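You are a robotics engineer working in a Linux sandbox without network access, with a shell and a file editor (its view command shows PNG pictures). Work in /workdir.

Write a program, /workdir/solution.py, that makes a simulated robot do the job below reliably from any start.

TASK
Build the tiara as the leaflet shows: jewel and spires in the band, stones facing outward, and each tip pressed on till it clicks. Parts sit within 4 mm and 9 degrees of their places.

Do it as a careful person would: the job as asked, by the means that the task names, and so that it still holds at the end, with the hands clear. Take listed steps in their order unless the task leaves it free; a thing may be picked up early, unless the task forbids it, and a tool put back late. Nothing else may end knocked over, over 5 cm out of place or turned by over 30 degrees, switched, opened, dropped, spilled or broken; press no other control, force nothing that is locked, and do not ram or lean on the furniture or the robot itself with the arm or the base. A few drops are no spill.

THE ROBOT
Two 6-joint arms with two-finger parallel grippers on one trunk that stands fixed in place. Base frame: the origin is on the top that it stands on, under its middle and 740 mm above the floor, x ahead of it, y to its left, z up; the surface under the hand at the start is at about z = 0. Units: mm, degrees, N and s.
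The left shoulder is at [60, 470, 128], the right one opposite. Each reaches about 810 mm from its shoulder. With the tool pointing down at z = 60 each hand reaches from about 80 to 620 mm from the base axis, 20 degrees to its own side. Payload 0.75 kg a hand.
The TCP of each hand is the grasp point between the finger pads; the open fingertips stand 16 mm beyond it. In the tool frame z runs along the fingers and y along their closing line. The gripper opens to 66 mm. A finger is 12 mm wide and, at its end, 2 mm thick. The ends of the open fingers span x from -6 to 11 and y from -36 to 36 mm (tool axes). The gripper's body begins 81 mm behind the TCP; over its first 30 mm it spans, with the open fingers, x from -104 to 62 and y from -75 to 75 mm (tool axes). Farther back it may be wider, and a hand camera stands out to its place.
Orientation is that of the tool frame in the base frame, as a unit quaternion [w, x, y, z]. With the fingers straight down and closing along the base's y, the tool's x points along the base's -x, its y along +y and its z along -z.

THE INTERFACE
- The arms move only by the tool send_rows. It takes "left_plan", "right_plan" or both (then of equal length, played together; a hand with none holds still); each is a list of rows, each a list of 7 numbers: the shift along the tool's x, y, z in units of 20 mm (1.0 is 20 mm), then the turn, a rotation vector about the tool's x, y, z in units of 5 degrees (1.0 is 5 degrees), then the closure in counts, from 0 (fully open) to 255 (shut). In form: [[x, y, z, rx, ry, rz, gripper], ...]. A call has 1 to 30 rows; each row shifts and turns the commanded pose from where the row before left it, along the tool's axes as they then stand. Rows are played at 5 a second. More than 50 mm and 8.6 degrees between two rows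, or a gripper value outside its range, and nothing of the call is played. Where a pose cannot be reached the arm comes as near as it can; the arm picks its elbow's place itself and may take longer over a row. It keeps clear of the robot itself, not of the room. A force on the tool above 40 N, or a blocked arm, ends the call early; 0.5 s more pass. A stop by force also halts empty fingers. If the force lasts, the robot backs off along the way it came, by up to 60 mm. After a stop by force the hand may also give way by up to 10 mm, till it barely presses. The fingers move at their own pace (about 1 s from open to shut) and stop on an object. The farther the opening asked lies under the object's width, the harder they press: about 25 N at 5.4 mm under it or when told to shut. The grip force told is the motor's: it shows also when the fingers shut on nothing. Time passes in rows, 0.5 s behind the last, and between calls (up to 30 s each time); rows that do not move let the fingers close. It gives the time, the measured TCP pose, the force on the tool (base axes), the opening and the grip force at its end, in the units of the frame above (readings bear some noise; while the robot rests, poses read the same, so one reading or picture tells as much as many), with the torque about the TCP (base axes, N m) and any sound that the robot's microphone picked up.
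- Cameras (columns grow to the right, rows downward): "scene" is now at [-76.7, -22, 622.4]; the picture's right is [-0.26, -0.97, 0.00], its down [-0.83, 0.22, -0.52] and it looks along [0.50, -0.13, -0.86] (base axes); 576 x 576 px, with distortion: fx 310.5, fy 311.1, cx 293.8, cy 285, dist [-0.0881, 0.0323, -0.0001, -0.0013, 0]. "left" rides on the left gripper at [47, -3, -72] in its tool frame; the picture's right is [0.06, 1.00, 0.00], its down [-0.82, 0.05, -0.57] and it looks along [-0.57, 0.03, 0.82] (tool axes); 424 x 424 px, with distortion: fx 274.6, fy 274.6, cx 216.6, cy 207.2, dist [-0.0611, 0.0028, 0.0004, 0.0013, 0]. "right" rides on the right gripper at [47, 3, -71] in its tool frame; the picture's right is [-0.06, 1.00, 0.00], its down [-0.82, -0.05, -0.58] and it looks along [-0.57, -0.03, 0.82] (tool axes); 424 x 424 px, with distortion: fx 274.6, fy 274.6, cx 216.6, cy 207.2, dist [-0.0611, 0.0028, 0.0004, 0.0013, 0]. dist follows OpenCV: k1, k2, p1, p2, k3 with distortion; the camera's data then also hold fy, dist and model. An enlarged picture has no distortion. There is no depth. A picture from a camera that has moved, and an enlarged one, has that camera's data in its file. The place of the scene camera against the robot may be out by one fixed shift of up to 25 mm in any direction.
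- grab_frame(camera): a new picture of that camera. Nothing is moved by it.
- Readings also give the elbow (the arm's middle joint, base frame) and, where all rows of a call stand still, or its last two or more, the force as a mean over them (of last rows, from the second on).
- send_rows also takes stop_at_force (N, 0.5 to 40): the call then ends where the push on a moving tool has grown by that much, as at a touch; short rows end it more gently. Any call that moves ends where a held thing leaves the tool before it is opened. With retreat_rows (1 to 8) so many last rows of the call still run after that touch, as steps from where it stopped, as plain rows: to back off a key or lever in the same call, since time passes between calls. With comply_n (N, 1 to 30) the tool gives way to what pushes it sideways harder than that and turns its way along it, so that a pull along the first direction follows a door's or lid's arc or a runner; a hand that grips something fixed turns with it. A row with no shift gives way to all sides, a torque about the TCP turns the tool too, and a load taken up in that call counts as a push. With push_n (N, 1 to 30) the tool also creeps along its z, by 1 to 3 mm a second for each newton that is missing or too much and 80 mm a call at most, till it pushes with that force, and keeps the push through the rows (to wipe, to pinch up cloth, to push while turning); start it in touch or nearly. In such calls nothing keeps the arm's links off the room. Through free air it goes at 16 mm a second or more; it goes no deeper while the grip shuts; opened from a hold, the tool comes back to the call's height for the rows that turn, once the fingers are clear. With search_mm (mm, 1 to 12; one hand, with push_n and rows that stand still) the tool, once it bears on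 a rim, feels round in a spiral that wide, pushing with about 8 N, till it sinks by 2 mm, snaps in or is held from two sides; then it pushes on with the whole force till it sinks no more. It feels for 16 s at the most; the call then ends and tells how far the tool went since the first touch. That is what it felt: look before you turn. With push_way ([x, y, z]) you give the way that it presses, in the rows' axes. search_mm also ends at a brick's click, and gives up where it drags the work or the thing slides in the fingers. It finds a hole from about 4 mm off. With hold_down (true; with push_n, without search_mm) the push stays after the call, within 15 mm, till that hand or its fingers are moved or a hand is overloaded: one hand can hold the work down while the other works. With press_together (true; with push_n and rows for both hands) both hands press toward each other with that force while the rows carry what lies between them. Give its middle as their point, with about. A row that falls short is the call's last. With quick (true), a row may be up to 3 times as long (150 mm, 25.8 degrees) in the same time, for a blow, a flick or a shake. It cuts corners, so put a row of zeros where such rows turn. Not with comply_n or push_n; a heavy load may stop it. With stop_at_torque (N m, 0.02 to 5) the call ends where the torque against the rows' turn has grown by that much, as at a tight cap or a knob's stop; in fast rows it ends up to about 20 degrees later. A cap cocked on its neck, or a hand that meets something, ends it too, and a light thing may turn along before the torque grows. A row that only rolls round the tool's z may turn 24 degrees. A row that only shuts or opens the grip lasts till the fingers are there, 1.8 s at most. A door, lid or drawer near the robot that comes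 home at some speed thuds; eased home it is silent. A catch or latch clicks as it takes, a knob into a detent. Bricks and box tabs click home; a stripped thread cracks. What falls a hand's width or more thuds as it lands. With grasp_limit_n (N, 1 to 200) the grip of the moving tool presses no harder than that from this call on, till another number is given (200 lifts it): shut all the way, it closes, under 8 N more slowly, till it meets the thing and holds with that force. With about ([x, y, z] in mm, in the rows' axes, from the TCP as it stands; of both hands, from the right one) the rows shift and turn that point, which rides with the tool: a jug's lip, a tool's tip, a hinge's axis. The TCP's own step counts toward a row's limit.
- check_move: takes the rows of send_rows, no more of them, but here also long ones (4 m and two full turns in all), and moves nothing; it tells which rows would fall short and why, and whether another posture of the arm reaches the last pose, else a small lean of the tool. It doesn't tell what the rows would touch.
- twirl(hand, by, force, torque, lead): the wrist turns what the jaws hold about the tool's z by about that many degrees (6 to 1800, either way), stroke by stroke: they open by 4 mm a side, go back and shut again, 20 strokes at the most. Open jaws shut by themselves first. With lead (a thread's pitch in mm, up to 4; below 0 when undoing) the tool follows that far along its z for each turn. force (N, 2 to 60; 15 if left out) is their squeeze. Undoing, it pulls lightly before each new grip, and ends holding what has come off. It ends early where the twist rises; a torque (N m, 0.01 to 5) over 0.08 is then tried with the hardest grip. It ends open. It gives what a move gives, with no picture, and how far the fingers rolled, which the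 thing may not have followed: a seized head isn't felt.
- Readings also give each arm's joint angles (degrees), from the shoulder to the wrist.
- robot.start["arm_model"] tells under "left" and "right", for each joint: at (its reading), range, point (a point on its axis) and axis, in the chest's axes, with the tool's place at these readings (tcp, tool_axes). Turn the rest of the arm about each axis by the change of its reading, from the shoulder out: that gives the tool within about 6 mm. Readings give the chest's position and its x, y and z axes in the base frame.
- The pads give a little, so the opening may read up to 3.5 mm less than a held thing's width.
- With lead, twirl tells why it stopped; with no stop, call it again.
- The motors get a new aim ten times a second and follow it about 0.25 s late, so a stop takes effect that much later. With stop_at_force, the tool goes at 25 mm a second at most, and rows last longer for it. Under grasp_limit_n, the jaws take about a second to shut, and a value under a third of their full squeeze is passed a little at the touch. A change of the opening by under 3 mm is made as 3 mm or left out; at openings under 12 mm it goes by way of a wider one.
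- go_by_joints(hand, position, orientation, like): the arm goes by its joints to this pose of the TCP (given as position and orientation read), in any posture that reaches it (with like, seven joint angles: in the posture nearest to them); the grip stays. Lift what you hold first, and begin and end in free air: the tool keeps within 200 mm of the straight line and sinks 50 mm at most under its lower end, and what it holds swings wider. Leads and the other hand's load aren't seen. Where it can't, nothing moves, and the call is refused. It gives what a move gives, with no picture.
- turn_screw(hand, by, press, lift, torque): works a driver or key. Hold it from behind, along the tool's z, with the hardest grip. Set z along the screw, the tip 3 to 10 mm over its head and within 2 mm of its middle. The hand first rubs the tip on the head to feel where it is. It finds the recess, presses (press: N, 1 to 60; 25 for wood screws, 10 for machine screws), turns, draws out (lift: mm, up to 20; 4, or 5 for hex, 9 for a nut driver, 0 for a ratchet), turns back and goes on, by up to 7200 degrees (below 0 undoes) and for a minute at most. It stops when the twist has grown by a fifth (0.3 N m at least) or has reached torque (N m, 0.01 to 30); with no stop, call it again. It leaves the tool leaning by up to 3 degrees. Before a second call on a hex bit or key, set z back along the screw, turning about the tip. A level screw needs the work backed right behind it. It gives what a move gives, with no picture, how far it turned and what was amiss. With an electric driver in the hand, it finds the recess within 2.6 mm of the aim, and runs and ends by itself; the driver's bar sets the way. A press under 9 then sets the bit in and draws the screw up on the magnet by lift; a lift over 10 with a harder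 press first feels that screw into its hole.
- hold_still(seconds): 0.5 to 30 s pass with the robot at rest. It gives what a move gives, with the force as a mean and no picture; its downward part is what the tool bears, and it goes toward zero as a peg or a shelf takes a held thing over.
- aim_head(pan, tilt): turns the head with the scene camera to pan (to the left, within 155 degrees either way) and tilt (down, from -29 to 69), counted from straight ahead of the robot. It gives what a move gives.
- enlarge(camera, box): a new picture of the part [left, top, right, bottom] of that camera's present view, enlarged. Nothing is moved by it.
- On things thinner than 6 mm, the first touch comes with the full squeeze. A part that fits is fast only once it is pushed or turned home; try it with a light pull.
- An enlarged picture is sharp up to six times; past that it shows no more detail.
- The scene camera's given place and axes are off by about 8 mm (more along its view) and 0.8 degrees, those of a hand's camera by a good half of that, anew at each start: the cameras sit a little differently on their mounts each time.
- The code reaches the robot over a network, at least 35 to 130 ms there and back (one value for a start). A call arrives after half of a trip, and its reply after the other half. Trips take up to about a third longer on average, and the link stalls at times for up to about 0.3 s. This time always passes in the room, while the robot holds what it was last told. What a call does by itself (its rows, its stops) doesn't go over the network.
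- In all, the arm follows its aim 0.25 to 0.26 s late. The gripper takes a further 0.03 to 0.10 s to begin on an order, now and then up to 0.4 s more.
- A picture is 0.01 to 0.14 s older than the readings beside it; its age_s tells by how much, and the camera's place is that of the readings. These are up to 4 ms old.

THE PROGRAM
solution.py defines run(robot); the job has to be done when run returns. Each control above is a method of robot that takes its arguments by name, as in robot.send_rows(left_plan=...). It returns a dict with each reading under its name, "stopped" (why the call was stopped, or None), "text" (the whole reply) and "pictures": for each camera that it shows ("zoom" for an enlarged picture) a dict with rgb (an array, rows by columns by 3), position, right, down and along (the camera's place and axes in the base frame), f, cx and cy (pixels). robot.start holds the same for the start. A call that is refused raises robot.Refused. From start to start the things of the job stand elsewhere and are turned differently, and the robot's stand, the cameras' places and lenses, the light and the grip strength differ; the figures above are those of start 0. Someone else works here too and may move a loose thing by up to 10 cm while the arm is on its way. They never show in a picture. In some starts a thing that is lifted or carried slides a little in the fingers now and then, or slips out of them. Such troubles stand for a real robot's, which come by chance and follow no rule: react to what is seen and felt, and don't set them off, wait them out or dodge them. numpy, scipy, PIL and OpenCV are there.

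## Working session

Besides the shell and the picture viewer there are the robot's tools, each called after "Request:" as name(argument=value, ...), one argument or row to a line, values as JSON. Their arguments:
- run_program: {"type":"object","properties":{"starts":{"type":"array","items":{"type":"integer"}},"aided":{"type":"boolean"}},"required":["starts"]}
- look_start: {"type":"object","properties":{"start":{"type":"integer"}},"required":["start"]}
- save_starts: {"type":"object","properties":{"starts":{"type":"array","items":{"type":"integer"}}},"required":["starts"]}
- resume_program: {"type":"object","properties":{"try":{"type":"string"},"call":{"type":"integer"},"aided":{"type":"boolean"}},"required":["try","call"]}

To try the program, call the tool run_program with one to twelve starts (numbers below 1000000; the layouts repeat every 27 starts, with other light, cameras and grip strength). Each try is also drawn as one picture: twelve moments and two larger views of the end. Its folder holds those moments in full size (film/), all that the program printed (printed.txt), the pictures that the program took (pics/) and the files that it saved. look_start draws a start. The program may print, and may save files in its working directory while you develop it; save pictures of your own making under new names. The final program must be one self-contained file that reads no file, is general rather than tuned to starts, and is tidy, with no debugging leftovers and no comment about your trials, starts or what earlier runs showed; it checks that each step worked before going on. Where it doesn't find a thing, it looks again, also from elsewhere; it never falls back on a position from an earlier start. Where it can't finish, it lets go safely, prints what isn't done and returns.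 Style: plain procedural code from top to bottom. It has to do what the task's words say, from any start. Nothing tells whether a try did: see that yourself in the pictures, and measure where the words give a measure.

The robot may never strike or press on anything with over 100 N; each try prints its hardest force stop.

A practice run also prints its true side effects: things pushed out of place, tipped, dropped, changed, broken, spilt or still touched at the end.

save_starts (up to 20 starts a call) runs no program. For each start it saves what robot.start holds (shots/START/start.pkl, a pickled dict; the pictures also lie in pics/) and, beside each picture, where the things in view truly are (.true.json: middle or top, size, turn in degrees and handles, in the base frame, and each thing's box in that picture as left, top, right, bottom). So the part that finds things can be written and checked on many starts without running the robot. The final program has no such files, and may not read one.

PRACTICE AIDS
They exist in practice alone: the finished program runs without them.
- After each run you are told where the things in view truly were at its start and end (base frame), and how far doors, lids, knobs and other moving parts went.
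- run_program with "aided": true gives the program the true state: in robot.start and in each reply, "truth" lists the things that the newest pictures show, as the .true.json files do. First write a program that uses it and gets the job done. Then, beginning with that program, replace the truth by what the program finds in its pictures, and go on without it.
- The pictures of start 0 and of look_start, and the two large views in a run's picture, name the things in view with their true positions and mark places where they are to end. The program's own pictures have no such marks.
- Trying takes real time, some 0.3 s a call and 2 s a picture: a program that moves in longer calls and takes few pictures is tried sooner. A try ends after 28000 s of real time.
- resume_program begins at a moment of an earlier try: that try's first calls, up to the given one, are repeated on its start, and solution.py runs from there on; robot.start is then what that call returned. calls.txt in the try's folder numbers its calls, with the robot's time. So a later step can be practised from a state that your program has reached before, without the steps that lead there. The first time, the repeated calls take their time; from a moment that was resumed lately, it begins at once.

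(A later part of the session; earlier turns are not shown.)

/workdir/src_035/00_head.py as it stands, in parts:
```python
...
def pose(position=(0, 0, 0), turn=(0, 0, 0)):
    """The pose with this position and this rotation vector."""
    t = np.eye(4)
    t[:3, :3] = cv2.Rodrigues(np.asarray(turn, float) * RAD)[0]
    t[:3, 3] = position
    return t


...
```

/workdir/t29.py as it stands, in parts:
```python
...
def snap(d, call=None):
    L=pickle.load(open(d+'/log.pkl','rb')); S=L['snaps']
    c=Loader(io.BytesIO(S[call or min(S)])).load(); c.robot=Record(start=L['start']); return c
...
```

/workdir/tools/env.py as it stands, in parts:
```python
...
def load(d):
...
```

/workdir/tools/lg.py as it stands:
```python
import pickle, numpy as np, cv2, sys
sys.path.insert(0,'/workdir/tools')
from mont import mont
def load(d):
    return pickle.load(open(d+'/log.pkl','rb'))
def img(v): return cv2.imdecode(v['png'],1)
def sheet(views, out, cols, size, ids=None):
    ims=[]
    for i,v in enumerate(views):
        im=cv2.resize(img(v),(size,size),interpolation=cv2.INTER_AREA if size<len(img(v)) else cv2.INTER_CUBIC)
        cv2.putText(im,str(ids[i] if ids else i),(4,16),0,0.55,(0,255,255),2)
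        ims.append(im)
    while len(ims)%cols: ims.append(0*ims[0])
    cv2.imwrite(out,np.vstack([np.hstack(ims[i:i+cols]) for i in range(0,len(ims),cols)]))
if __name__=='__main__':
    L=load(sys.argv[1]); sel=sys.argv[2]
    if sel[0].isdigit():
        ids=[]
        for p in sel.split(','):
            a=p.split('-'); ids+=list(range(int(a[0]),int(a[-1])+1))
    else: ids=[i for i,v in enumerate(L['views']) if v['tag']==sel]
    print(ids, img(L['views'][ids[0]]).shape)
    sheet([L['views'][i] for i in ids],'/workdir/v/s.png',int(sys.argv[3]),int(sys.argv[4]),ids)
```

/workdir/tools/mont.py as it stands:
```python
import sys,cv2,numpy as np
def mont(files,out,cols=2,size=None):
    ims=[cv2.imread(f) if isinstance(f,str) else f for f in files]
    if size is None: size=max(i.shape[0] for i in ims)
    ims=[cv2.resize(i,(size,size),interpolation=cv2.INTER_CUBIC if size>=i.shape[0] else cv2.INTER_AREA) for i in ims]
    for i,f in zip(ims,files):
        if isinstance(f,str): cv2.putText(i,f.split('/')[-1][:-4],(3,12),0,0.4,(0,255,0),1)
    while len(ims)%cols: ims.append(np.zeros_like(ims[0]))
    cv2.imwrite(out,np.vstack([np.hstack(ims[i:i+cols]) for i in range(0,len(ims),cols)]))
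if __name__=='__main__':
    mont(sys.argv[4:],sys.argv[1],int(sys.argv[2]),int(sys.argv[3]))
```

```bash
cd /workdir; ls runs/035_start93 | head -20; ls runs/035_start93/pics | wc -l; cat t29.py; cat resume.sh; cat src/dbg.py
```

```text
calls.txt
film
film.png
log.pkl
notes.txt
pics
printed.txt
solution.py
1948
exec(open('/workdir/tools/env.py').read())
import io, resource, cProfile, pstats
def snap(d, call=None):
    L=pickle.load(open(d+'/log.pkl','rb')); S=L['snaps']
    c=Loader(io.BytesIO(S[call or min(S)])).load(); c.robot=Record(start=L['start']); return c
if __name__=='__main__':
    cell=snap(sys.argv[1]); t=time.time()
    pr=cProfile.Profile(); pr.enable(); s=choose_site(cell); pr.disable()
    print(time.time()-t, resource.getrusage(0).ru_maxrss/1e3)
    pstats.Stats(pr).sort_stats('cumtime').print_stats(14)
#!/bin/bash
# usage: resume.sh RUN CALL -> solution.py that goes on from there
cd /workdir; echo "RESUME = ('$1', $2)" > /tmp/resume.py; ./build.sh /tmp/resume.py
import pickle, time
np.set_printoptions(precision=2, suppress=True, linewidth=200)
DBG = Record(moves=[], views=[], lines=[], tag='', calls=0, t0=time.time(), keep=True)
def note(*a):
    if a[0] in ('TROUBLE', 'PLAN'): snapshot()
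    DBG.lines.append('[%d v%d] ' % (DBG.calls, len(DBG.views)) + ' '.join(str(x) for x in a))
def log_move(cell, arm, reply):
    cell.last = arm
    DBG.moves.append(dict(call=DBG.calls, tag=DBG.tag, arm=arm.name, aim=arm.aim.copy(), q=arm.q.copy(), bias=arm.bias.copy(), tool=tool_of(arm), force=arm.force, opening=arm.opening, time=reply['time'], grip_force=reply[arm.name + '_grip_force'], extra={k: v for k, v in reply.items() if k != 'text' and not k.startswith(('left', 'right', 'chest', 'head ', 'pictures', 'time'))}))
    if reply['stopped']: note('STOP', reply['stopped'])
    for line in reply['text'].split('\n'):
        if not line.startswith(('left', 'right', 'chest', 'head ', 'time')): note('TEXT', line)
def log_view(cell, view):
    view.index = len(DBG.views)
    DBG.views.append(dict(call=DBG.calls, tag=DBG.tag, arm=view.arm and view.arm.name, f=view.f, centre=view.centre, q=view.q, pose=view.pose.copy(), opening=view.arm and view.arm.opening, arms=[(a.q.copy(), a.opening) for a in cell.arms], mount=view.arm and view.arm.mount.copy()))
    DBG.views[-1]['png'] = cv2.imencode('.jpg', view.rgb.astype(np.uint8)[:, :, ::-1], [cv2.IMWRITE_JPEG_QUALITY, 98, cv2.IMWRITE_JPEG_SAMPLING_FACTOR, cv2.IMWRITE_JPEG_SAMPLING_FACTOR_444])[1]
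def plain(x):
    if isinstance(x, Record): return {k: plain(v) for k, v in vars(x).items() if k not in ('robot', 'reply', 'shape', 'rgb', 'gradients', 'screens', 'backdrop', 'last', 'last_fit', 'close_ups')} | {'__rec': 1}
    if isinstance(x, (list, tuple)): return [plain(v) for v in x]
    return x
def dump(cell):
    open('notes.txt', 'w').write('\n'.join(DBG.lines) + '\nreal %.0f s\n' % (time.time() - DBG.t0))
    start = dict(cell.robot.start)
    pickle.dump(dict(moves=DBG.moves, views=DBG.views, fits=DBG.fits, cell=plain(cell), start=start, snaps=DBG.snaps), open('log.pkl', 'wb'))
DBG.fits = []
def log_fit(views, thing, indices, fitness, start, slack):
    DBG.last_fit = dict(views=[v.index for v in views], poses=[v.pose.copy() for v in views], name=getattr(thing, 'name', ''), pose=thing.pose.copy(), start=start, points=[carry(thing.pose, thing.shape.points[i]).astype(np.float32) for i in indices], fitness=fitness.astype(np.float16), slack=slack)
    if DBG.last_fit['name'] in TIPS and __import__('sys')._getframe(2).f_code.co_name == 'fit_resting_tip':
        thing.last_fit = DBG.last_fit; return
    DBG.fits.append(DBG.last_fit)
    if DBG.keep: note('fit', len(DBG.fits) - 1, DBG.last_fit['name'], 'views', DBG.last_fit['views'], 'n', [len(i) for i in indices], 'score %.2f' % fitness.mean(), 'moved', gap_between(start, thing.pose), 'slack %.2f' % np.abs(slack).max())
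def state(tag, cell, arm, target):
    note(tag, 'err', gap_between(target, tool_of(arm)), 'F', arm.force, 'w', arm.opening, cell.reply[arm.name + '_grip_force'], 'q', arm.q.round())

DBG.snaps = {}
RESUME = None
class Saver(pickle.Pickler):
    def persistent_id(self, x):
        if isinstance(x, Counted): return 'robot'
        if x is getattr(DBG.cell, 'reply', 0): return 'reply'
        if isinstance(x, Record):
            if hasattr(x, 'rgb'): return 'view'
            return next((k for k, v in SHAPES.items() if v is x), None)
class Loader(pickle.Unpickler):
    def persistent_load(self, k):
        return SHAPES.get(k)
def snapshot():
    import io
    f = io.BytesIO(); Saver(f).dump(DBG.cell); DBG.snaps[DBG.calls] = f.getvalue()
def restore(cell):
    import io
    DBG.cell = cell
    if RESUME:
        robot = cell.robot
        if RESUME[1] in DBG.old.get('snaps', ()):
            vars(cell).update(vars(Loader(io.BytesIO(DBG.old['snaps'][RESUME[1]])).load())); cell.robot = robot
            for part in cell.parts: part.close_ups = []
            cell.backdrop = getattr(cell, 'backdrop', [])
        else:
            take_reply(cell, robot.hold_still(seconds=0.5))
            for arm in cell.arms:
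                arm.aim = aim_for(arm, arm.q, 0, 0); align_aim(cell, arm)
class Counted:
    def __init__(self, robot):
        self.robot, self.start, self.Refused = robot, robot.start, robot.Refused
    def __getattr__(self, name):
        def call(**options):
            DBG.calls += 1
            return getattr(self.robot, name)(**options)
        return call
_run = run
def run(robot):
    robot = Counted(robot)
    if RESUME:
        DBG.old = pickle.load(open('/workdir/runs/%s/log.pkl' % RESUME[0], 'rb')); robot.start = DBG.old['start']; DBG.calls = RESUME[1]
    try:
        _run(robot)
    finally:
        dump(DBG.cell)
```

```bash
cd /workdir && export OMP_NUM_THREADS=1 && cat tools/env.py | head -40; cat > t58.py <<'E'
exec(open('/workdir/t29.py').read().split("if __name__")[0])
d='runs/035_start93'
L=pickle.load(open(d+'/log.pkl','rb'))
print(sorted(L['snaps']))
for i,v in enumerate(L['views']):
    if 160<=i<=260: print(i, v['call'], v['tag'], v['arm'], end=' | ')
cell=snap(d,273)
print()
for p in cell.parts:
    print(p.name, p.pose[:3,3], p.host and p.host.name, getattr(p,'socket',None), getattr(p,'missing',None))
E
python t58.py
```

```text
# loads the program's sources into one namespace for offline work
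import sys, pickle, glob, json, os, time
sys.path.insert(0,'/workdir/tools')
for _f in sorted(glob.glob('/workdir/src/[0-9]*.py'))+['/workdir/src/dbg.py']:
    exec(compile(open(_f).read(), _f, 'exec'))
from mont import mont
def unplain(x):
    if isinstance(x, dict) and x.get('__rec'): return Record(**{k: unplain(v) for k, v in x.items() if k != '__rec'})
    if isinstance(x, list): return [unplain(v) for v in x]
    return x
def load(d):
    L = pickle.load(open(d + '/log.pkl', 'rb'))
    cell = L['cell'] if isinstance(L['cell'], Record) else unplain(L['cell'])
    cell.left, cell.right = cell.arms
    cell.robot = Record(start=L['start']); cell.scene_given = getattr(cell, 'scene_given', picture_pose(L['start']['pictures']['scene'])); cell.setbacks = 0; cell.duds = []; cell.backdrop = []
    views = []; W = {}
    for i, v in enumerate(L['views']):
        r = Record(**v); r.index = i; r.screens = [l for a, (q, w) in zip(cell.arms, v.get('arms', ())) for l in limbs(a, q, w) if a.name != v['arm'] or l.name == 'finger']; r.arm = getattr(cell, v['arm']) if v['arm'] else None
        r.wood = wood_hue(np.asarray(L['start']['pictures'][v['arm'] or 'scene']['rgb']) + 6.0) if i < 1000 and (v['arm'] or 'scene') not in W else W[v['arm'] or 'scene']; W[v['arm'] or 'scene'] = r.wood
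        views.append(r)
    cell.fits = L.get('fits')
    for p in getattr(cell, 'parts', []) + getattr(cell, 'fixtures', []): p.shape = SHAPES[p.name]; p.missing = getattr(p, 'missing', False)
    return cell, views, L['moves']
def pic(v):
    v.rgb = cv2.imdecode(v.png, 1)[:, :, ::-1].astype(np.float32); return v
def plane(v, T, xr, yr, g=0.05, grid=2):
    """picture laid on the xy plane of pose T, with a grid; x to the right, y up"""
    xs = np.arange(xr[0], xr[1], g); ys = np.arange(yr[1], yr[0], -g)
    x, y = np.meshgrid(xs, ys)
    px = project(v, carry(T, np.dstack([x, y, 0 * x]))).astype(np.float32)
    im = cv2.remap(pic(v).rgb, px, None, cv2.INTER_CUBIC).clip(0, 255).astype(np.uint8)[:, :, ::-1].copy()
    o = im.copy()
    for a in np.arange(np.ceil(xr[0] / grid) * grid, xr[1], grid):
        c = int(round((a - xr[0]) / g)); cv2.line(o, (c, 0), (c, 9999), (0, 255, 0), 1); cv2.putText(im, '%g' % a, (c + 2, 12), 0, 0.38, (0, 255, 255), 1); cv2.putText(o, '%g' % a, (c + 2, 12), 0, 0.38, (0, 255, 255), 1)
    for a in np.arange(np.ceil(yr[0] / grid) * grid, yr[1], grid):
        c = int(round((yr[1] - a) / g)); cv2.line(o, (0, c), (9999, c), (0, 255, 0), 1); cv2.putText(im, '%g' % a, (2, c - 2), 0, 0.38, (0, 255, 255), 1); cv2.putText(o, '%g' % a, (2, c - 2), 0, 0.38, (0, 255, 255), 1)
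    return cv2.addWeighted(im, 0.7, o, 0.3, 0)
def side(ims, out='/workdir/v/s.png'):
    h = max(i.shape[0] for i in ims)
    cv2.imwrite(out, np.hstack([np.vstack([i, np.zeros((h - len(i), i.shape[1], 3), np.uint8)]) for i in ims]))
[114, 140, 174, 194, 273, 457, 541, 575, 615, 667, 713, 756, 794, 833, 970, 989, 996, 1029, 1191, 1232, 1270, 1310, 1313, 1375, 1420, 1438, 1488, 1540, 1587, 1667, 1688]
160 257 stock right | 161 258 stock None | 162 259 stock left | 163 260 stock right | 164 261 stock None | 165 262 stock left | 166 263 stock right | 167 264 stock None | 168 265 stock left | 169 266 stock right | 170 267 stock None | 171 268 stock left | 172 269 stock right | 173 270 stock None | 174 271 stock left | 175 272 stock right | 176 273 stock None | 177 274 lay out left | 178 275 lay out right | 179 276 lay out None | 180 277 stock None | 181 278 stock None | 182 279 stock None | 183 280 stock None | 184 281 stock None | 185 282 stock None | 186 283 stock None | 187 284 stock None | 188 285 stock None | 189 286 stock None | 190 287 stock None | 191 288 stock None | 192 289 stock None | 193 290 stock None | 194 291 stock None | 195 292 stock None | 196 293 stock None | 197 294 stock None | 198 295 stock left | 199 296 stock right | 200 297 stock None | 201 298 stock left | 202 299 stock right | 203 300 stock None | 204 301 stock left | 205 302 stock right | 206 303 stock None | 207 304 stock left | 208 305 stock right | 209 306 stock None | 210 307 stock left | 211 308 stock right | 212 309 stock None | 213 310 stock left | 214 311 stock right | 215 312 stock None | 216 313 stock left | 217 314 stock right | 218 315 stock None | 219 316 stock left | 220 317 stock right | 221 318 stock None | 222 319 stock left | 223 320 stock right | 224 321 stock None | 225 322 stock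 left | 226 323 stock right | 227 324 stock None | 228 325 stock left | 229 326 stock right | 230 327 stock None | 231 328 stock left | 232 329 stock right | 233 330 stock None | 234 331 stock left | 235 332 stock right | 236 333 stock None | 237 334 stock left | 238 335 stock right | 239 336 stock None | 240 337 stock left | 241 338 stock right | 242 339 stock None | 243 340 stock left | 244 341 stock right | 245 342 stock None | 246 343 stock left | 247 344 stock right | 248 345 stock None | 249 346 stock left | 250 347 stock right | 251 348 stock None | 252 349 stock left | 253 350 stock right | 254 351 stock None | 255 354 stock left | 256 357 stock left | 257 360 stock left | 258 363 stock left | 259 366 stock left | 260 369 stock left | 
band [ 296.77 -104.03    8.44] None None False
front jewel [ 218.08 -123.82   13.08] band front False
tallest spire [228.76 159.02  22.63] None None False
tall spire [341.2  173.33  10.13] holder None False
tall spire [335.96 126.47  10.05] holder None False
medium spire [267.94 134.31  10.26] holder None False
medium spire [263.23  87.2   10.18] holder None False
short spire [258.03  40.82  10.02] holder None False
short spire [195.59  95.11   9.8 ] holder None False
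shortest spire [273.46 180.45  10.15] holder None False
shortest spire [190.43  48.46   9.9 ] holder None False
crystal tip [ 159.76 -337.37    6.95] None None False
crystal tip [ 173.35 -100.23    6.91] None None False
crystal tip [ 189.55 -147.24    7.02] None None False
crystal tip [ 232.19 -415.37   14.93] None None False
crystal tip [ 311.51 -244.49    6.76] None None False
pearl tip [ 185.57 -226.68   -0.13] None None False
pearl tip [ 473.7  -167.49   -0.16] None None False
pearl tip [ 213.37 -270.62    6.98] None None False
pearl tip [ 486.05 -389.86   -0.32] None None False
```

```bash
cd /workdir && cat src/55_find.py
```

```text
# ---------------------------------------------------------------- finding the loose parts

HEAD = 9.0
FAINT_LIKENESS = 0.3
CLEAR_LIKENESS = {'crystal tip': 0.56, 'pearl tip': 0.35}
RING = np.array([heading(azimuth)[:2] for azimuth in range(0, 360, 20)])
RESTS = [(tilt, azimuth) for tilt, step in ((0, 360), (180, 360), (90, 30), (149, 60))
         for azimuth in range(0, 360, step)]


def scenery(cell):
    return cell.parts + cell.fixtures


def lowest(part, at=None):
    return carry(part.pose if at is None else at, part.shape.points)[:, 2].min()


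def at_rest(cell, name, spot, tilt, azimuth):
    """A tip that rests with its head over the spot, tilted toward the azimuth."""
    tip = thing(name, pose(spot, Z * azimuth) @ pose(turn=Y * tilt) @ pose(-Z * HEAD))
    tip.pose = raised(tip.pose, ground(cell, spot) - lowest(tip))
    return tip


def table_spots(cell, middle, span, grain):
    """A grid of places round the middle at which the head of a loose tip could be."""
    steps, rows = np.arange(-span / 2, span / 2, grain), []
    for step in steps:
        row = middle + step * X + steps[:, None] * Y
        row[:, 2] = ground(cell, row) + 8
        rows.append(row[np.all([distance_to(wall, row) > -4 for wall in cell.walls], axis=0)])
    return np.vstack(rows)


def on_label(cell, points):
    """Whether the points are seen against the white label of a mat."""
    labels = [mat @ pose((-96.5, half[1] - 51.5, 0)) for mat, half in zip(cell.mats, MAT_HALF_SIZES)]
    x, y, z = np.moveaxis(np.abs([carry(inverse(label), points) for label in labels]), -1, 0)
    return ((x < 10 + z / 2) & (y < 50)).any(0)


def tip_likeness(view, spots, known):
    """For each spot: how much this view shows a crystal there, and a pearl. Not a number where it can't tell."""
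    likeness = np.full((len(spots), 2), np.nan, np.float32)
    pixels = project(view, spots)
    radii = 7.3 * view.f / np.linalg.norm(spots - view.pose[:3, 3], axis=1)[:, None]
    seen = np.flatnonzero(in_picture(view, pixels, radii * 1.2))
    seen = seen[~hidden(spots[seen] + 7 * rays(view, pixels[seen]), view.pose[:3, 3], view.screens + known, 1.0)]
    likeness[seen] = 0
    if len(seen):
        radius = np.median(radii[seen])
        shades = colours(view)
        inside = sample(cv2.GaussianBlur(shades, (0, 0), radius / 2.6), pixels[seen])
        likely, inside = seen[inside.sum(1) > 0.5], inside[inside.sum(1) > 0.5]
        middles, spokes = pixels[likely, None], radii[likely, None] * RING
        rim, outside = (sample(shades, middles + share * spokes).mean(1) for share in (0.8, 1.5))
        edges = edge_peaks(view, (middles + spokes).reshape(-1, 2), np.tile(RING, (len(likely), 1)),
                           int(radius * 0.16) + 1)[0]
        roundness = edges.max(1).reshape(-1, len(RING)).mean(1)
        pink = np.maximum(inside[:, 0], rim[:, 0] * (rim[:, 0] > 0.3) * inside.sum(1))
        light = sample(view.rgb[..., 1], middles + np.hstack([0.3 * spokes, 0.62 * spokes]))
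        smoothness = (light > 0.62 * np.sort(light)[:, -10, None]).mean(1)
        likeness[likely, 0] = pink - outside[:, 0]
        likeness[likely, 1] = (inside[:, 1] - 2 * pink) * roundness * smoothness * (1 - 0.3 * outside[:, 1])
    return likeness


def spot_tips(views, spots, known):
    """The tips that these views show beside the known things, the clearest first, as (likeness, name, spot)."""
    by_view, found = np.array([tip_likeness(view, spots, known) for view in views]), []
    likely = (by_view >= FAINT_LIKENESS).any((0, 2))
    by_view, spots = by_view[:, likely], spots[likely]
    while True:
        likeness = np.nansum(by_view, 0) / np.maximum(np.isfinite(by_view).sum(0), 1)
        if likeness.max(initial=0) < FAINT_LIKENESS:
            return found
        best, kind = np.unravel_index(likeness.argmax(), likeness.shape)
        found.append((likeness.max(), TIPS[kind], spots[best]))
        by_view[:, np.linalg.norm(spots[:, :2] - spots[best, :2], axis=1) < 12.5] = 0
        for view, shown in zip(views, by_view):
            sight = unit(spots[best] - view.pose[:3, 3])
            shown[np.linalg.norm(np.cross(spots - spots[best], sight), axis=1) < 9] *= 0


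def fit_resting_tip(cell, views, name, spot, known):
    """Tries the ways in which a tip can rest at the spot, and leans the best ones further. Gives the very best."""
    trials = []
    for tilt, azimuth in RESTS:
        tip = at_rest(cell, name, spot, tilt, azimuth)
        spread = freedom(np.eye(4), (1.3, 1.3, 0.5), (1, 1, 14 * (0 < tilt < 180)), tip.pose[:3, 2] * HEAD)
        tip.score = fit(views, tip, known, spread, 0.25)
        trials.append(tip)
    for level in sorted(trials, key=lambda tip: -tip.support)[:3]:
        tip = thing(name, level.pose)
        tip.score = fit(views, tip, known, freedom(tip.pose, (1, 1, 1), (12, 12, 0), tip.pose[:3, 2] * HEAD), 0.25)
        tip.support = min(tip.support * 0.8, tip.support - 15)
        trials.append(tip)
    trials.sort(key=lambda tip: -tip.support)  #DBG
    if hasattr(trials[0], 'last_fit'): DBG.fits.append(trials[0].last_fit)  #DBG
    note('rests', len(DBG.fits) - 1, name, [(int(np.arccos(np.clip(t.pose[2, 2], -1, 1)) / RAD), int(azimuth_of(t.pose[:3, 2])), int(t.support), round(float(t.score), 2)) for t in trials[:5]])  #DBG
    return max(trials, key=lambda tip: tip.support)


def refit(cell, views, part, spread, slack, least):
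    """Fits the part anew, and with it all that sits on it, unless the fit is poorer than least. Tells which."""
    trial = thing(part.name, part.pose)
    part.score = fit(views, trial, [each for each in scenery(cell) if each is not part], spread, slack)
    if part.score >= least:
        put(cell, part, trial.pose)
    return part.score >= least


def likely_places(cell, views, known, height, grain, kernels, count):
    """The spots and azimuths at which the table, seen from above, looks most like a piece of jewellery.

    There is a kernel for each of some even azimuths: the cells that the piece covers, and cells beside it.
    """
    shade, seen = 0, 0
    for view in views:
        colour, points = top_view(view, colours(view).sum(2), height, (0, 600), (-640, 280), grain)
        inside = in_picture(view, project(view, points), 1)
        inside[inside] = ~hidden(points[inside], view.pose[:3, 3], known + view.screens, 1.5)
        shade, seen = shade + colour * inside, seen + inside
    for wall in cell.walls:
        seen[distance_to(wall, points) < 10] = 0
    seen[on_label(cell, points)] = 0
    shade = np.where(seen > 0, shade / np.maximum(seen, 1), 0.15).astype(np.float32)
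    scores = np.array([cv2.filter2D(shade, -1, covered / covered.sum() - beside / beside.sum())
                       for covered, beside in kernels])
    places = []
    for _ in range(count):
        turn, *where = np.unravel_index(scores.argmax(), scores.shape)
        spot = points[tuple(where)]
        places.append((spot * [1, 1, 0], 360 * turn / len(kernels)))
        note('likely %.2f' % scores.max(), *places[-1])  #DBG
        scores[:, np.linalg.norm(points - spot, axis=2) < 16] = -1
    return places


def find_band(cell, views):
    """Looks for the band where it was, else all over the table by its pale ring. Tells whether it was found."""
    band, best = cell.band, (0.28, None)
    if not band.missing:
        spread = freedom(band.pose, (2, 2, 0.3), (0.2, 0.2, 2))
        if refit(cell, look_from_all(cell, band.pose[:3, 3] + 15 * Z, 230), band, spread, 0.3, 0.27):
            best = (band.score + 0.02, band.pose)
    if best[0] < 0.36:
        x, y = np.mgrid[-33:34, -33:34] * 3.0
        off_ring, kernels = np.abs(np.hypot(x, y) - 73.5), []
        for azimuth in range(0, 360, 10):
            angle = np.abs(wrap(np.arctan2(y, x) / RAD - azimuth))
            kernels.append(((off_ring < np.where(angle < 93, 5, 3)) & (angle < 146),
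                            (off_ring > 11) & (off_ring < 18) | (off_ring < 5) & (angle > 152)))
        (middle, turn), before = likely_places(cell, views, [], 18, 3, kernels, 1)[0], band.pose
        views = look_from_all(cell, middle + 15 * Z, 230)
        for azimuth in turn + np.linspace(0, 360, 33, endpoint=False):
            feet = ground(cell, carry(pose(middle, Z * azimuth), band.shape.cloud))
            put(cell, band, pose(middle + Z * feet.max() * (1 if feet.mean() > 6 else 0.8), Z * azimuth))
            tilt = 0.3 if np.ptp(feet) == 0 else 3
            for share in (1, 0.3):
                refit(cell, views, band, freedom(band.pose, (3, 3, tilt / 2), (tilt, tilt, 4)) * share, 0.3, 0)
            best = max(best, (band.score, band.pose), key=lambda trial: trial[0])
        put(cell, band, before if best[1] is None else best[1])
    band.missing = best[1] is None
    return not band.missing


def flat_parts(cell):
    return [part for part in cell.parts if part.name in FLATS]


def free_holders(cell):
    return [each for each in cell.fixtures if each.name == 'holder'
            and not any(part.host is each and not part.missing for part in cell.parts)]


def look_at_part(cell, part):
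    return look_from_all(cell, carry(part.pose, part.shape.middle), max(HEIGHTS[part.name] + 20, 64))


def leeway(part, shift, rise=0.2):
    """The ways in which a part that stands in a slot or on a pin may be off."""
    return freedom(part.pose, (shift, shift, rise), (1.5, 1.5, 1.5), part.pose[:3, 2] * 7)


def turn_to_stones(cell, views, part):
    """Turns the noted pose of a spire round if the pictures show its stones on the other face."""
    vote = 0
    for view in views:
        eye = view.pose[:3, 3]
        squareness = unit(eye - carry(part.pose, part.shape.middle)) @ part.pose[:3, 0]
        heights = np.linspace(18, HEIGHTS[part.name] - 10, 16)[:, None]
        points = carry(part.pose, heights * Z + 3 * np.sign(squareness) * X)
        pixels = project(view, points)
        seen = in_picture(view, pixels) & ~hidden(points, eye, others_than(cell, part) + view.screens, 1)
        if abs(squareness) > 0.3:
            vote += squareness * (sample(colours(view)[..., 0], pixels) - 0.22) @ seen
    note('stones %.1f' % vote)  #DBG
    if vote < 0:
        part.pose = part.pose @ pose(turn=Z * 180)


def find_standing(cell, parts, seats):
    """Looks for these flat parts at these seats, each given as (host, pose), and notes those that it finds."""
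    scores, trials = np.zeros((len(parts), len(seats))), {}
    known = others_than(cell, *parts)
    for k, (_, at) in enumerate(seats):
        views = look_from_all(cell, carry(at, Z * 42), 115)
        for name in {part.name for part in parts}:
            trial = trials[name, k] = thing(name, at)
            trial.views = views
            scores[[part.name == name for part in parts], k] = fit(views, trial, known, leeway(trial, 1.3), 0.25)
    for index, k in zip(*linear_sum_assignment(-scores)):
        note('STANDING', parts[index].name, k, '%.2f' % scores[index, k], np.sort(scores[:, k])[-4:])  #DBG
        if scores[index, k] > 0.33:
            part, trial = parts[index], trials[parts[index].name, k]
            put(cell, part, trial.pose)
            part.host, part.socket, part.missing = seats[k][0], None, False
            turn_to_stones(cell, trial.views, part)


def lying(cell, name, spot, azimuth, roll):
    """A flat part that lies with its middle over the spot and its top toward the azimuth; at no roll, stones down."""
    part = thing(name, pose(spot, Z * azimuth) @ pose(turn=Y * 90) @ pose(-Z * HEIGHTS[name] / 2, Z * roll))
    support = min(2.5 * ground(cell, cloud_of([part])).mean(), MAT_TOP)
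    part.pose = raised(part.pose, support - lowest(part))
    return part


def lying_leeway(part, shift):
    return freedom(frame(0 * Z, Z, part.pose[:3, 2]), (shift * 0.7, shift, shift), np.array([1.5, 2.5, 4]) * shift,
                   part.pose[:3, 2] * HEIGHTS[part.name] / 2)


def best_lying(views, name, poses, known):
    """Fits a flat part that lies, beginning from each of these poses. Gives the best fit."""
    trials = [thing(name, at) for at in poses]
    for trial in trials:
        for shift in (3, 1):
            trial.score, trial.views = fit(views, trial, known, lying_leeway(trial, shift), 0.3), views
    return max(trials, key=lambda trial: trial.score)


def propped(part, eye):
    """Poses in which a part that lies would look much the same from the eye, with one of its ends propped up."""
    ends, poses = carry(part.pose, [0 * Z, HEIGHTS[part.name] * Z]), []
    for share in (0, 0.12, 0.25, 0.4, -0.12, -0.25, -0.4):
        rises = np.maximum([[share], [-share]], 0) * HEIGHTS[part.name]
        foot, top = ends + (eye - ends) * rises / eye[2]
        poses.append(frame((foot + top) / 2, part.pose[:3, 0], top - foot) @ pose(-Z * HEIGHTS[part.name] / 2))
    return poses


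def find_lying(cell, views, part):
    """Looks all over the table for a flat part that has fallen, and notes where it lies."""
    x, y = np.mgrid[-28:29, -28:29] * 2.0
    known, kernels, trials = others_than(cell, part), [], []
    for azimuth in range(0, 360, 8):
        cells = carry(pose(Z * HEIGHTS[part.name] / 2, X * azimuth), np.dstack([0 * x, y, x]))
        distance = np.min([distance_to(solid, cells) for solid in part.shape.solids], axis=0)
        kernels.append((distance < 0, (distance > 3) & (distance < 8)))
    for spot, azimuth in likely_places(cell, views, known, 7, 2, kernels, min(4 + cell.setbacks, 9)):
        close = look_from_all(cell, spot + 7 * Z, HEIGHTS[part.name] + 45)
        close += [view for view in views if view.arm and in_picture(view, project(view, spot), 60)][-2:]
        poses = [lying(cell, part.name, spot, azimuth + turn, roll).pose
                 for turn in (0, 180) for roll in (0, 90, 180, 270)]
        if part.name == 'front jewel':      # its head looks the same after each eighth of a turn
            head = best_lying(close, part.name, poses, known).pose @ pose(Z * STONE)
            poses = [head @ pose(turn=X * turn) @ pose(-Z * STONE) for turn in range(0, 360, 45)]
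        level = best_lying(close, part.name, poses, known)
        trials.append(best_lying(close, part.name, propped(level, cell.scene_pose[:3, 3]), known))
    best = max(trials, key=lambda trial: trial.score)
    if best.score > 0.38:
        put(cell, part, best.pose)
        part.host, part.socket, part.missing = None, None, False
        turn_to_stones(cell, best.views, part)
        note('LYING', part.name, '%.2f' % best.score, carry(part.pose, part.shape.middle), part.pose[:3, 2], part.pose[2, 0])  #DBG


def find_flat_parts(cell, views):
    """Checks that the jewel and the spires stand where they were noted, and looks for those that don't."""
    for part in flat_parts(cell):
        part.missing = part.host is None or \
            not refit(cell, look_at_part(cell, part), part, leeway(part, 1.3, 0.6), 0.3, 0.27)
    missing = [part for part in flat_parts(cell) if part.missing]
    if missing:
        find_standing(cell, missing, [(each, each.pose @ pose(Z * HOLDER_SEAT)) for each in free_holders(cell)])
    for name, socket in INSERTIONS:
        parts = [part for part in missing if part.missing and part.name == name and part.socket in (None, socket)]
        if parts and not built_in(cell, name, socket):
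            find_standing(cell, parts[:1], [(cell.band, seat_in(cell, socket))])
    for part in missing:
        if part.missing:
            find_lying(cell, views, part)
    for part in flat_parts(cell):
        if part.host is cell.band and not part.missing:
            part.socket = next((socket for name, socket in INSERTIONS
                                if name == part.name and is_near(part.pose, seat_in(cell, socket), 3.5, 8)), None)


def head_of(tip):
    return carry(tip.pose, Z * HEAD)


def loose_tips(cell):
    return [part for part in cell.parts if part.name in TIPS and part.host is None]


def lack_of(cell, name):
    """How many tips of this kind have not been found."""
    return sum(wanted == name for wanted, _ in PRESSINGS) - sum(part.name == name for part in cell.parts)


def find_perched_tip(cell, name, spire):
    """Looks whether a tip of this kind sits on the spire's pin, though it is not known to be home."""
    tip = thing(name, raised(seat_on(spire), 3))
    views = look_at_part(cell, tip)
    seen = spot_tips(views, head_of(tip) + np.arange(-3, 4)[:, None] * Z, others_than(cell, spire))
    if seen and seen[0][1] == name and fit(views, tip, scenery(cell), leeway(tip, 1.2, 2), 0.3) > 0.33:
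        tip.host = spire
        cell.parts.append(tip)
        note('PERCHED', name, tip.pose[:3, 3] - seat_on(spire)[:3, 3])  #DBG


def find_tips(cell, views):
    """Looks all over the table for as many tips of each kind as are still to go on."""
    cell.parts = [part for part in cell.parts if part.name not in TIPS or part.socket is not None]
    for name, socket in steps_left(cell)[:1]:
        if name in TIPS:
            find_perched_tip(cell, name, built_in(cell, SPIRES[abs(socket)], socket))
    known, spots, found = scenery(cell), table_spots(cell, np.array([290, -190, 0]), 900, 1.5), []
    for group in [[view for view in views if not view.arm]] + [[view] for view in views if view.arm]:
        for likeness, name, spot in spot_tips(group, spots, known):
            if lack_of(cell, name):
                near = [view for view in views if in_picture(view, project(view, spot), 20)]
                near.sort(key=lambda view: np.linalg.norm(view.pose[:3, 3] - spot))
                tip = fit_resting_tip(cell, near[:2] + near[2:][-1:], name, spot, known)
                merit = likeness * (0.6 + tip.score) * (0.8 if on_label(cell, spot) else 1)
                note('tip %.2f %.2f' % (likeness, merit), name, spot)  #DBG
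                if merit > CLEAR_LIKENESS[name] - 0.02 * cell.setbacks:
                    found.append((merit * 0.75 ** sum(np.linalg.norm(spot - dud) < 9 for dud in cell.duds), tip))
    for _, tip in sorted(found, key=lambda each: -each[0]):
        apart = all(np.linalg.norm(head_of(tip) - head_of(each)) > 11 for each in loose_tips(cell))
        if apart and lack_of(cell, tip.name):
            cell.parts.append(tip)


def find_tip_again(cell, tip):
    """Takes a close look at a tip and at its neighbours. Tells whether it is still about where it was.

    Earlier close looks count too, since one alone may not tell which way the tip points.
    """
    views = look_from_all(cell, head_of(tip), 80)
    close_up = min(views, key=lambda view: np.linalg.norm(view.pose[:3, 3] - head_of(tip)))
    views, tip.close_ups = views + tip.close_ups, tip.close_ups + [close_up]
    tips = loose_tips(cell)
    known, spots, here = others_than(cell, *tips), table_spots(cell, head_of(tip), 56, 1.0), False
    spots = spots[tip_likeness(close_up, spots, known).max(1) > 0.2]
    spotted = spot_tips(views, spots, known)
    spotted += [each for each in spot_tips([close_up], spots, known)
                if all(np.linalg.norm(each[2] - spot) > 12.5 for _, _, spot in spotted)]
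    for _, name, spot in spotted:
        same = min(tips, key=lambda each: np.linalg.norm(head_of(each) - spot) + 99 * (each.name != name), default=None)
        note('again %.2f' % _, name, spot, same and head_of(same))  #DBG
        if same and same.name == name and np.linalg.norm(head_of(same) - spot) < 24:
            seen = fit_resting_tip(cell, views, name, spot, others_than(cell, same))
            if seen.score > 0.25:
                same.pose, here = seen.pose, here or same is tip
                tips = [each for each in tips if each is not same]
        elif all(np.linalg.norm(head_of(each) - spot) > 12.5 for each in loose_tips(cell)):
            newcomer = fit_resting_tip(cell, views, name, spot, scenery(cell))
            if newcomer.score > 0.42:
                note('NEWCOMER', name, spot)  #DBG
                cell.parts.append(newcomer)
    if not here:
        cell.duds.append(head_of(tip))
    return here


def find_again(cell, part, point):
    """Takes a close look at a part, round this point. Tells whether it is still about where it was."""
    if part is cell.band:
        spread = freedom(part.pose, (1, 1, 0.4), (0.4, 0.4, 0.8))
        return refit(cell, look_from_all(cell, point, 110), part, spread, 0.3, 0.3)
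    if part.name in TIPS and part.host is None:
        return find_tip_again(cell, part)
    views = look_at_part(cell, part)
    if part.host is None:
        here = all(refit(cell, views, part, lying_leeway(part, shift), 0.25, 0.33) for shift in (1.8, 0.7))
        turn_to_stones(cell, views, part)
        return here
    if not any(refit(cell, views, part, leeway(part, shift), 0.25, least) for shift, least in ((2, 0.42), (4.5, 0.33))):
        return False
    if part.host.name == 'holder':
        seen = part.pose
        cell.state[3 * SPIRE_MAT:][:2] += 0.7 * (carry(seen, Z * 7) - part.host.pose[:3, 3])[:2]
        use_state(cell, cell.state)
        lay_out_mats(cell)
        part.pose = seen
    return True
```

```bash
cd /workdir && export OMP_NUM_THREADS=1 && grep -n -E "^\[(17[4-9]|18[0-9]|19[0-4]) " runs/035_start93/notes.txt | cut -c1-220; python tools/lg.py runs/035_start93 97,98,99,100,101,102,103,256,257,258,259,260 4 400 2>&1 | tail -3
```

```text
228:[174 v97] fit 152 front jewel views [94, 95, 96] n [230, 204, 166] score 0.48 moved [ 0.37 -0.09  0.13 -0.71  0.11 -0.2 ] slack 0.17
229:[174 v97] SITS True [ 0.37 -0.09  0.13 -0.71  0.11 -0.2 ]
230:[174 v97] PLAN tallest spire left ease 3.6 opening 16 lean [25, 24] [206.46 186.71  10.01] [ 226.85 -121.61   12.46]
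231:[179 v98] cal right 669 706 rms 0.10 surprise 2.2 True
232:[185 v101] fit 153 tallest spire views [98, 99, 100] n [424, 421, 405] score 0.55 moved [ 0.56  0.35 -0.22  0.13 -0.26  0.92] slack 0.31
233:[188 v101] home_in 1 [-0.72  0.07 -0.55]
234:[189 v101] at grasp err [-0.06  0.55 -0.32 -0.03 -0.21  0.15] F [ 1.1 -1.2  4.2] w 15.3 0.0 q [-49. -11. 134. -32.  44.  62.]
235:[190 v101] shut err [-0.66  0.62 -0.75 -0.14  0.01  0.08] F [-0.5 -0.3  3.6] w 2.9 25.7 q [-49. -11. 134. -33.  44.  62.]
236:[193 v101] STOP stopped in row 7 (left hand): the held thing left the tool; the commanded pose is now the measured one
237:[193 v101] TEXT heard: thud
238:[193 v101] TEXT stopped in row 7 (left hand): the held thing left the tool; the commanded pose is now the measured one
239:[194 v101] TROUBLE stopped in row 7 (left hand): the held thing left the tool; the commanded pose is now the measured one
[97, 98, 99, 100, 101, 102, 103, 256, 257, 258, 259, 260] (424, 424, 3)
```

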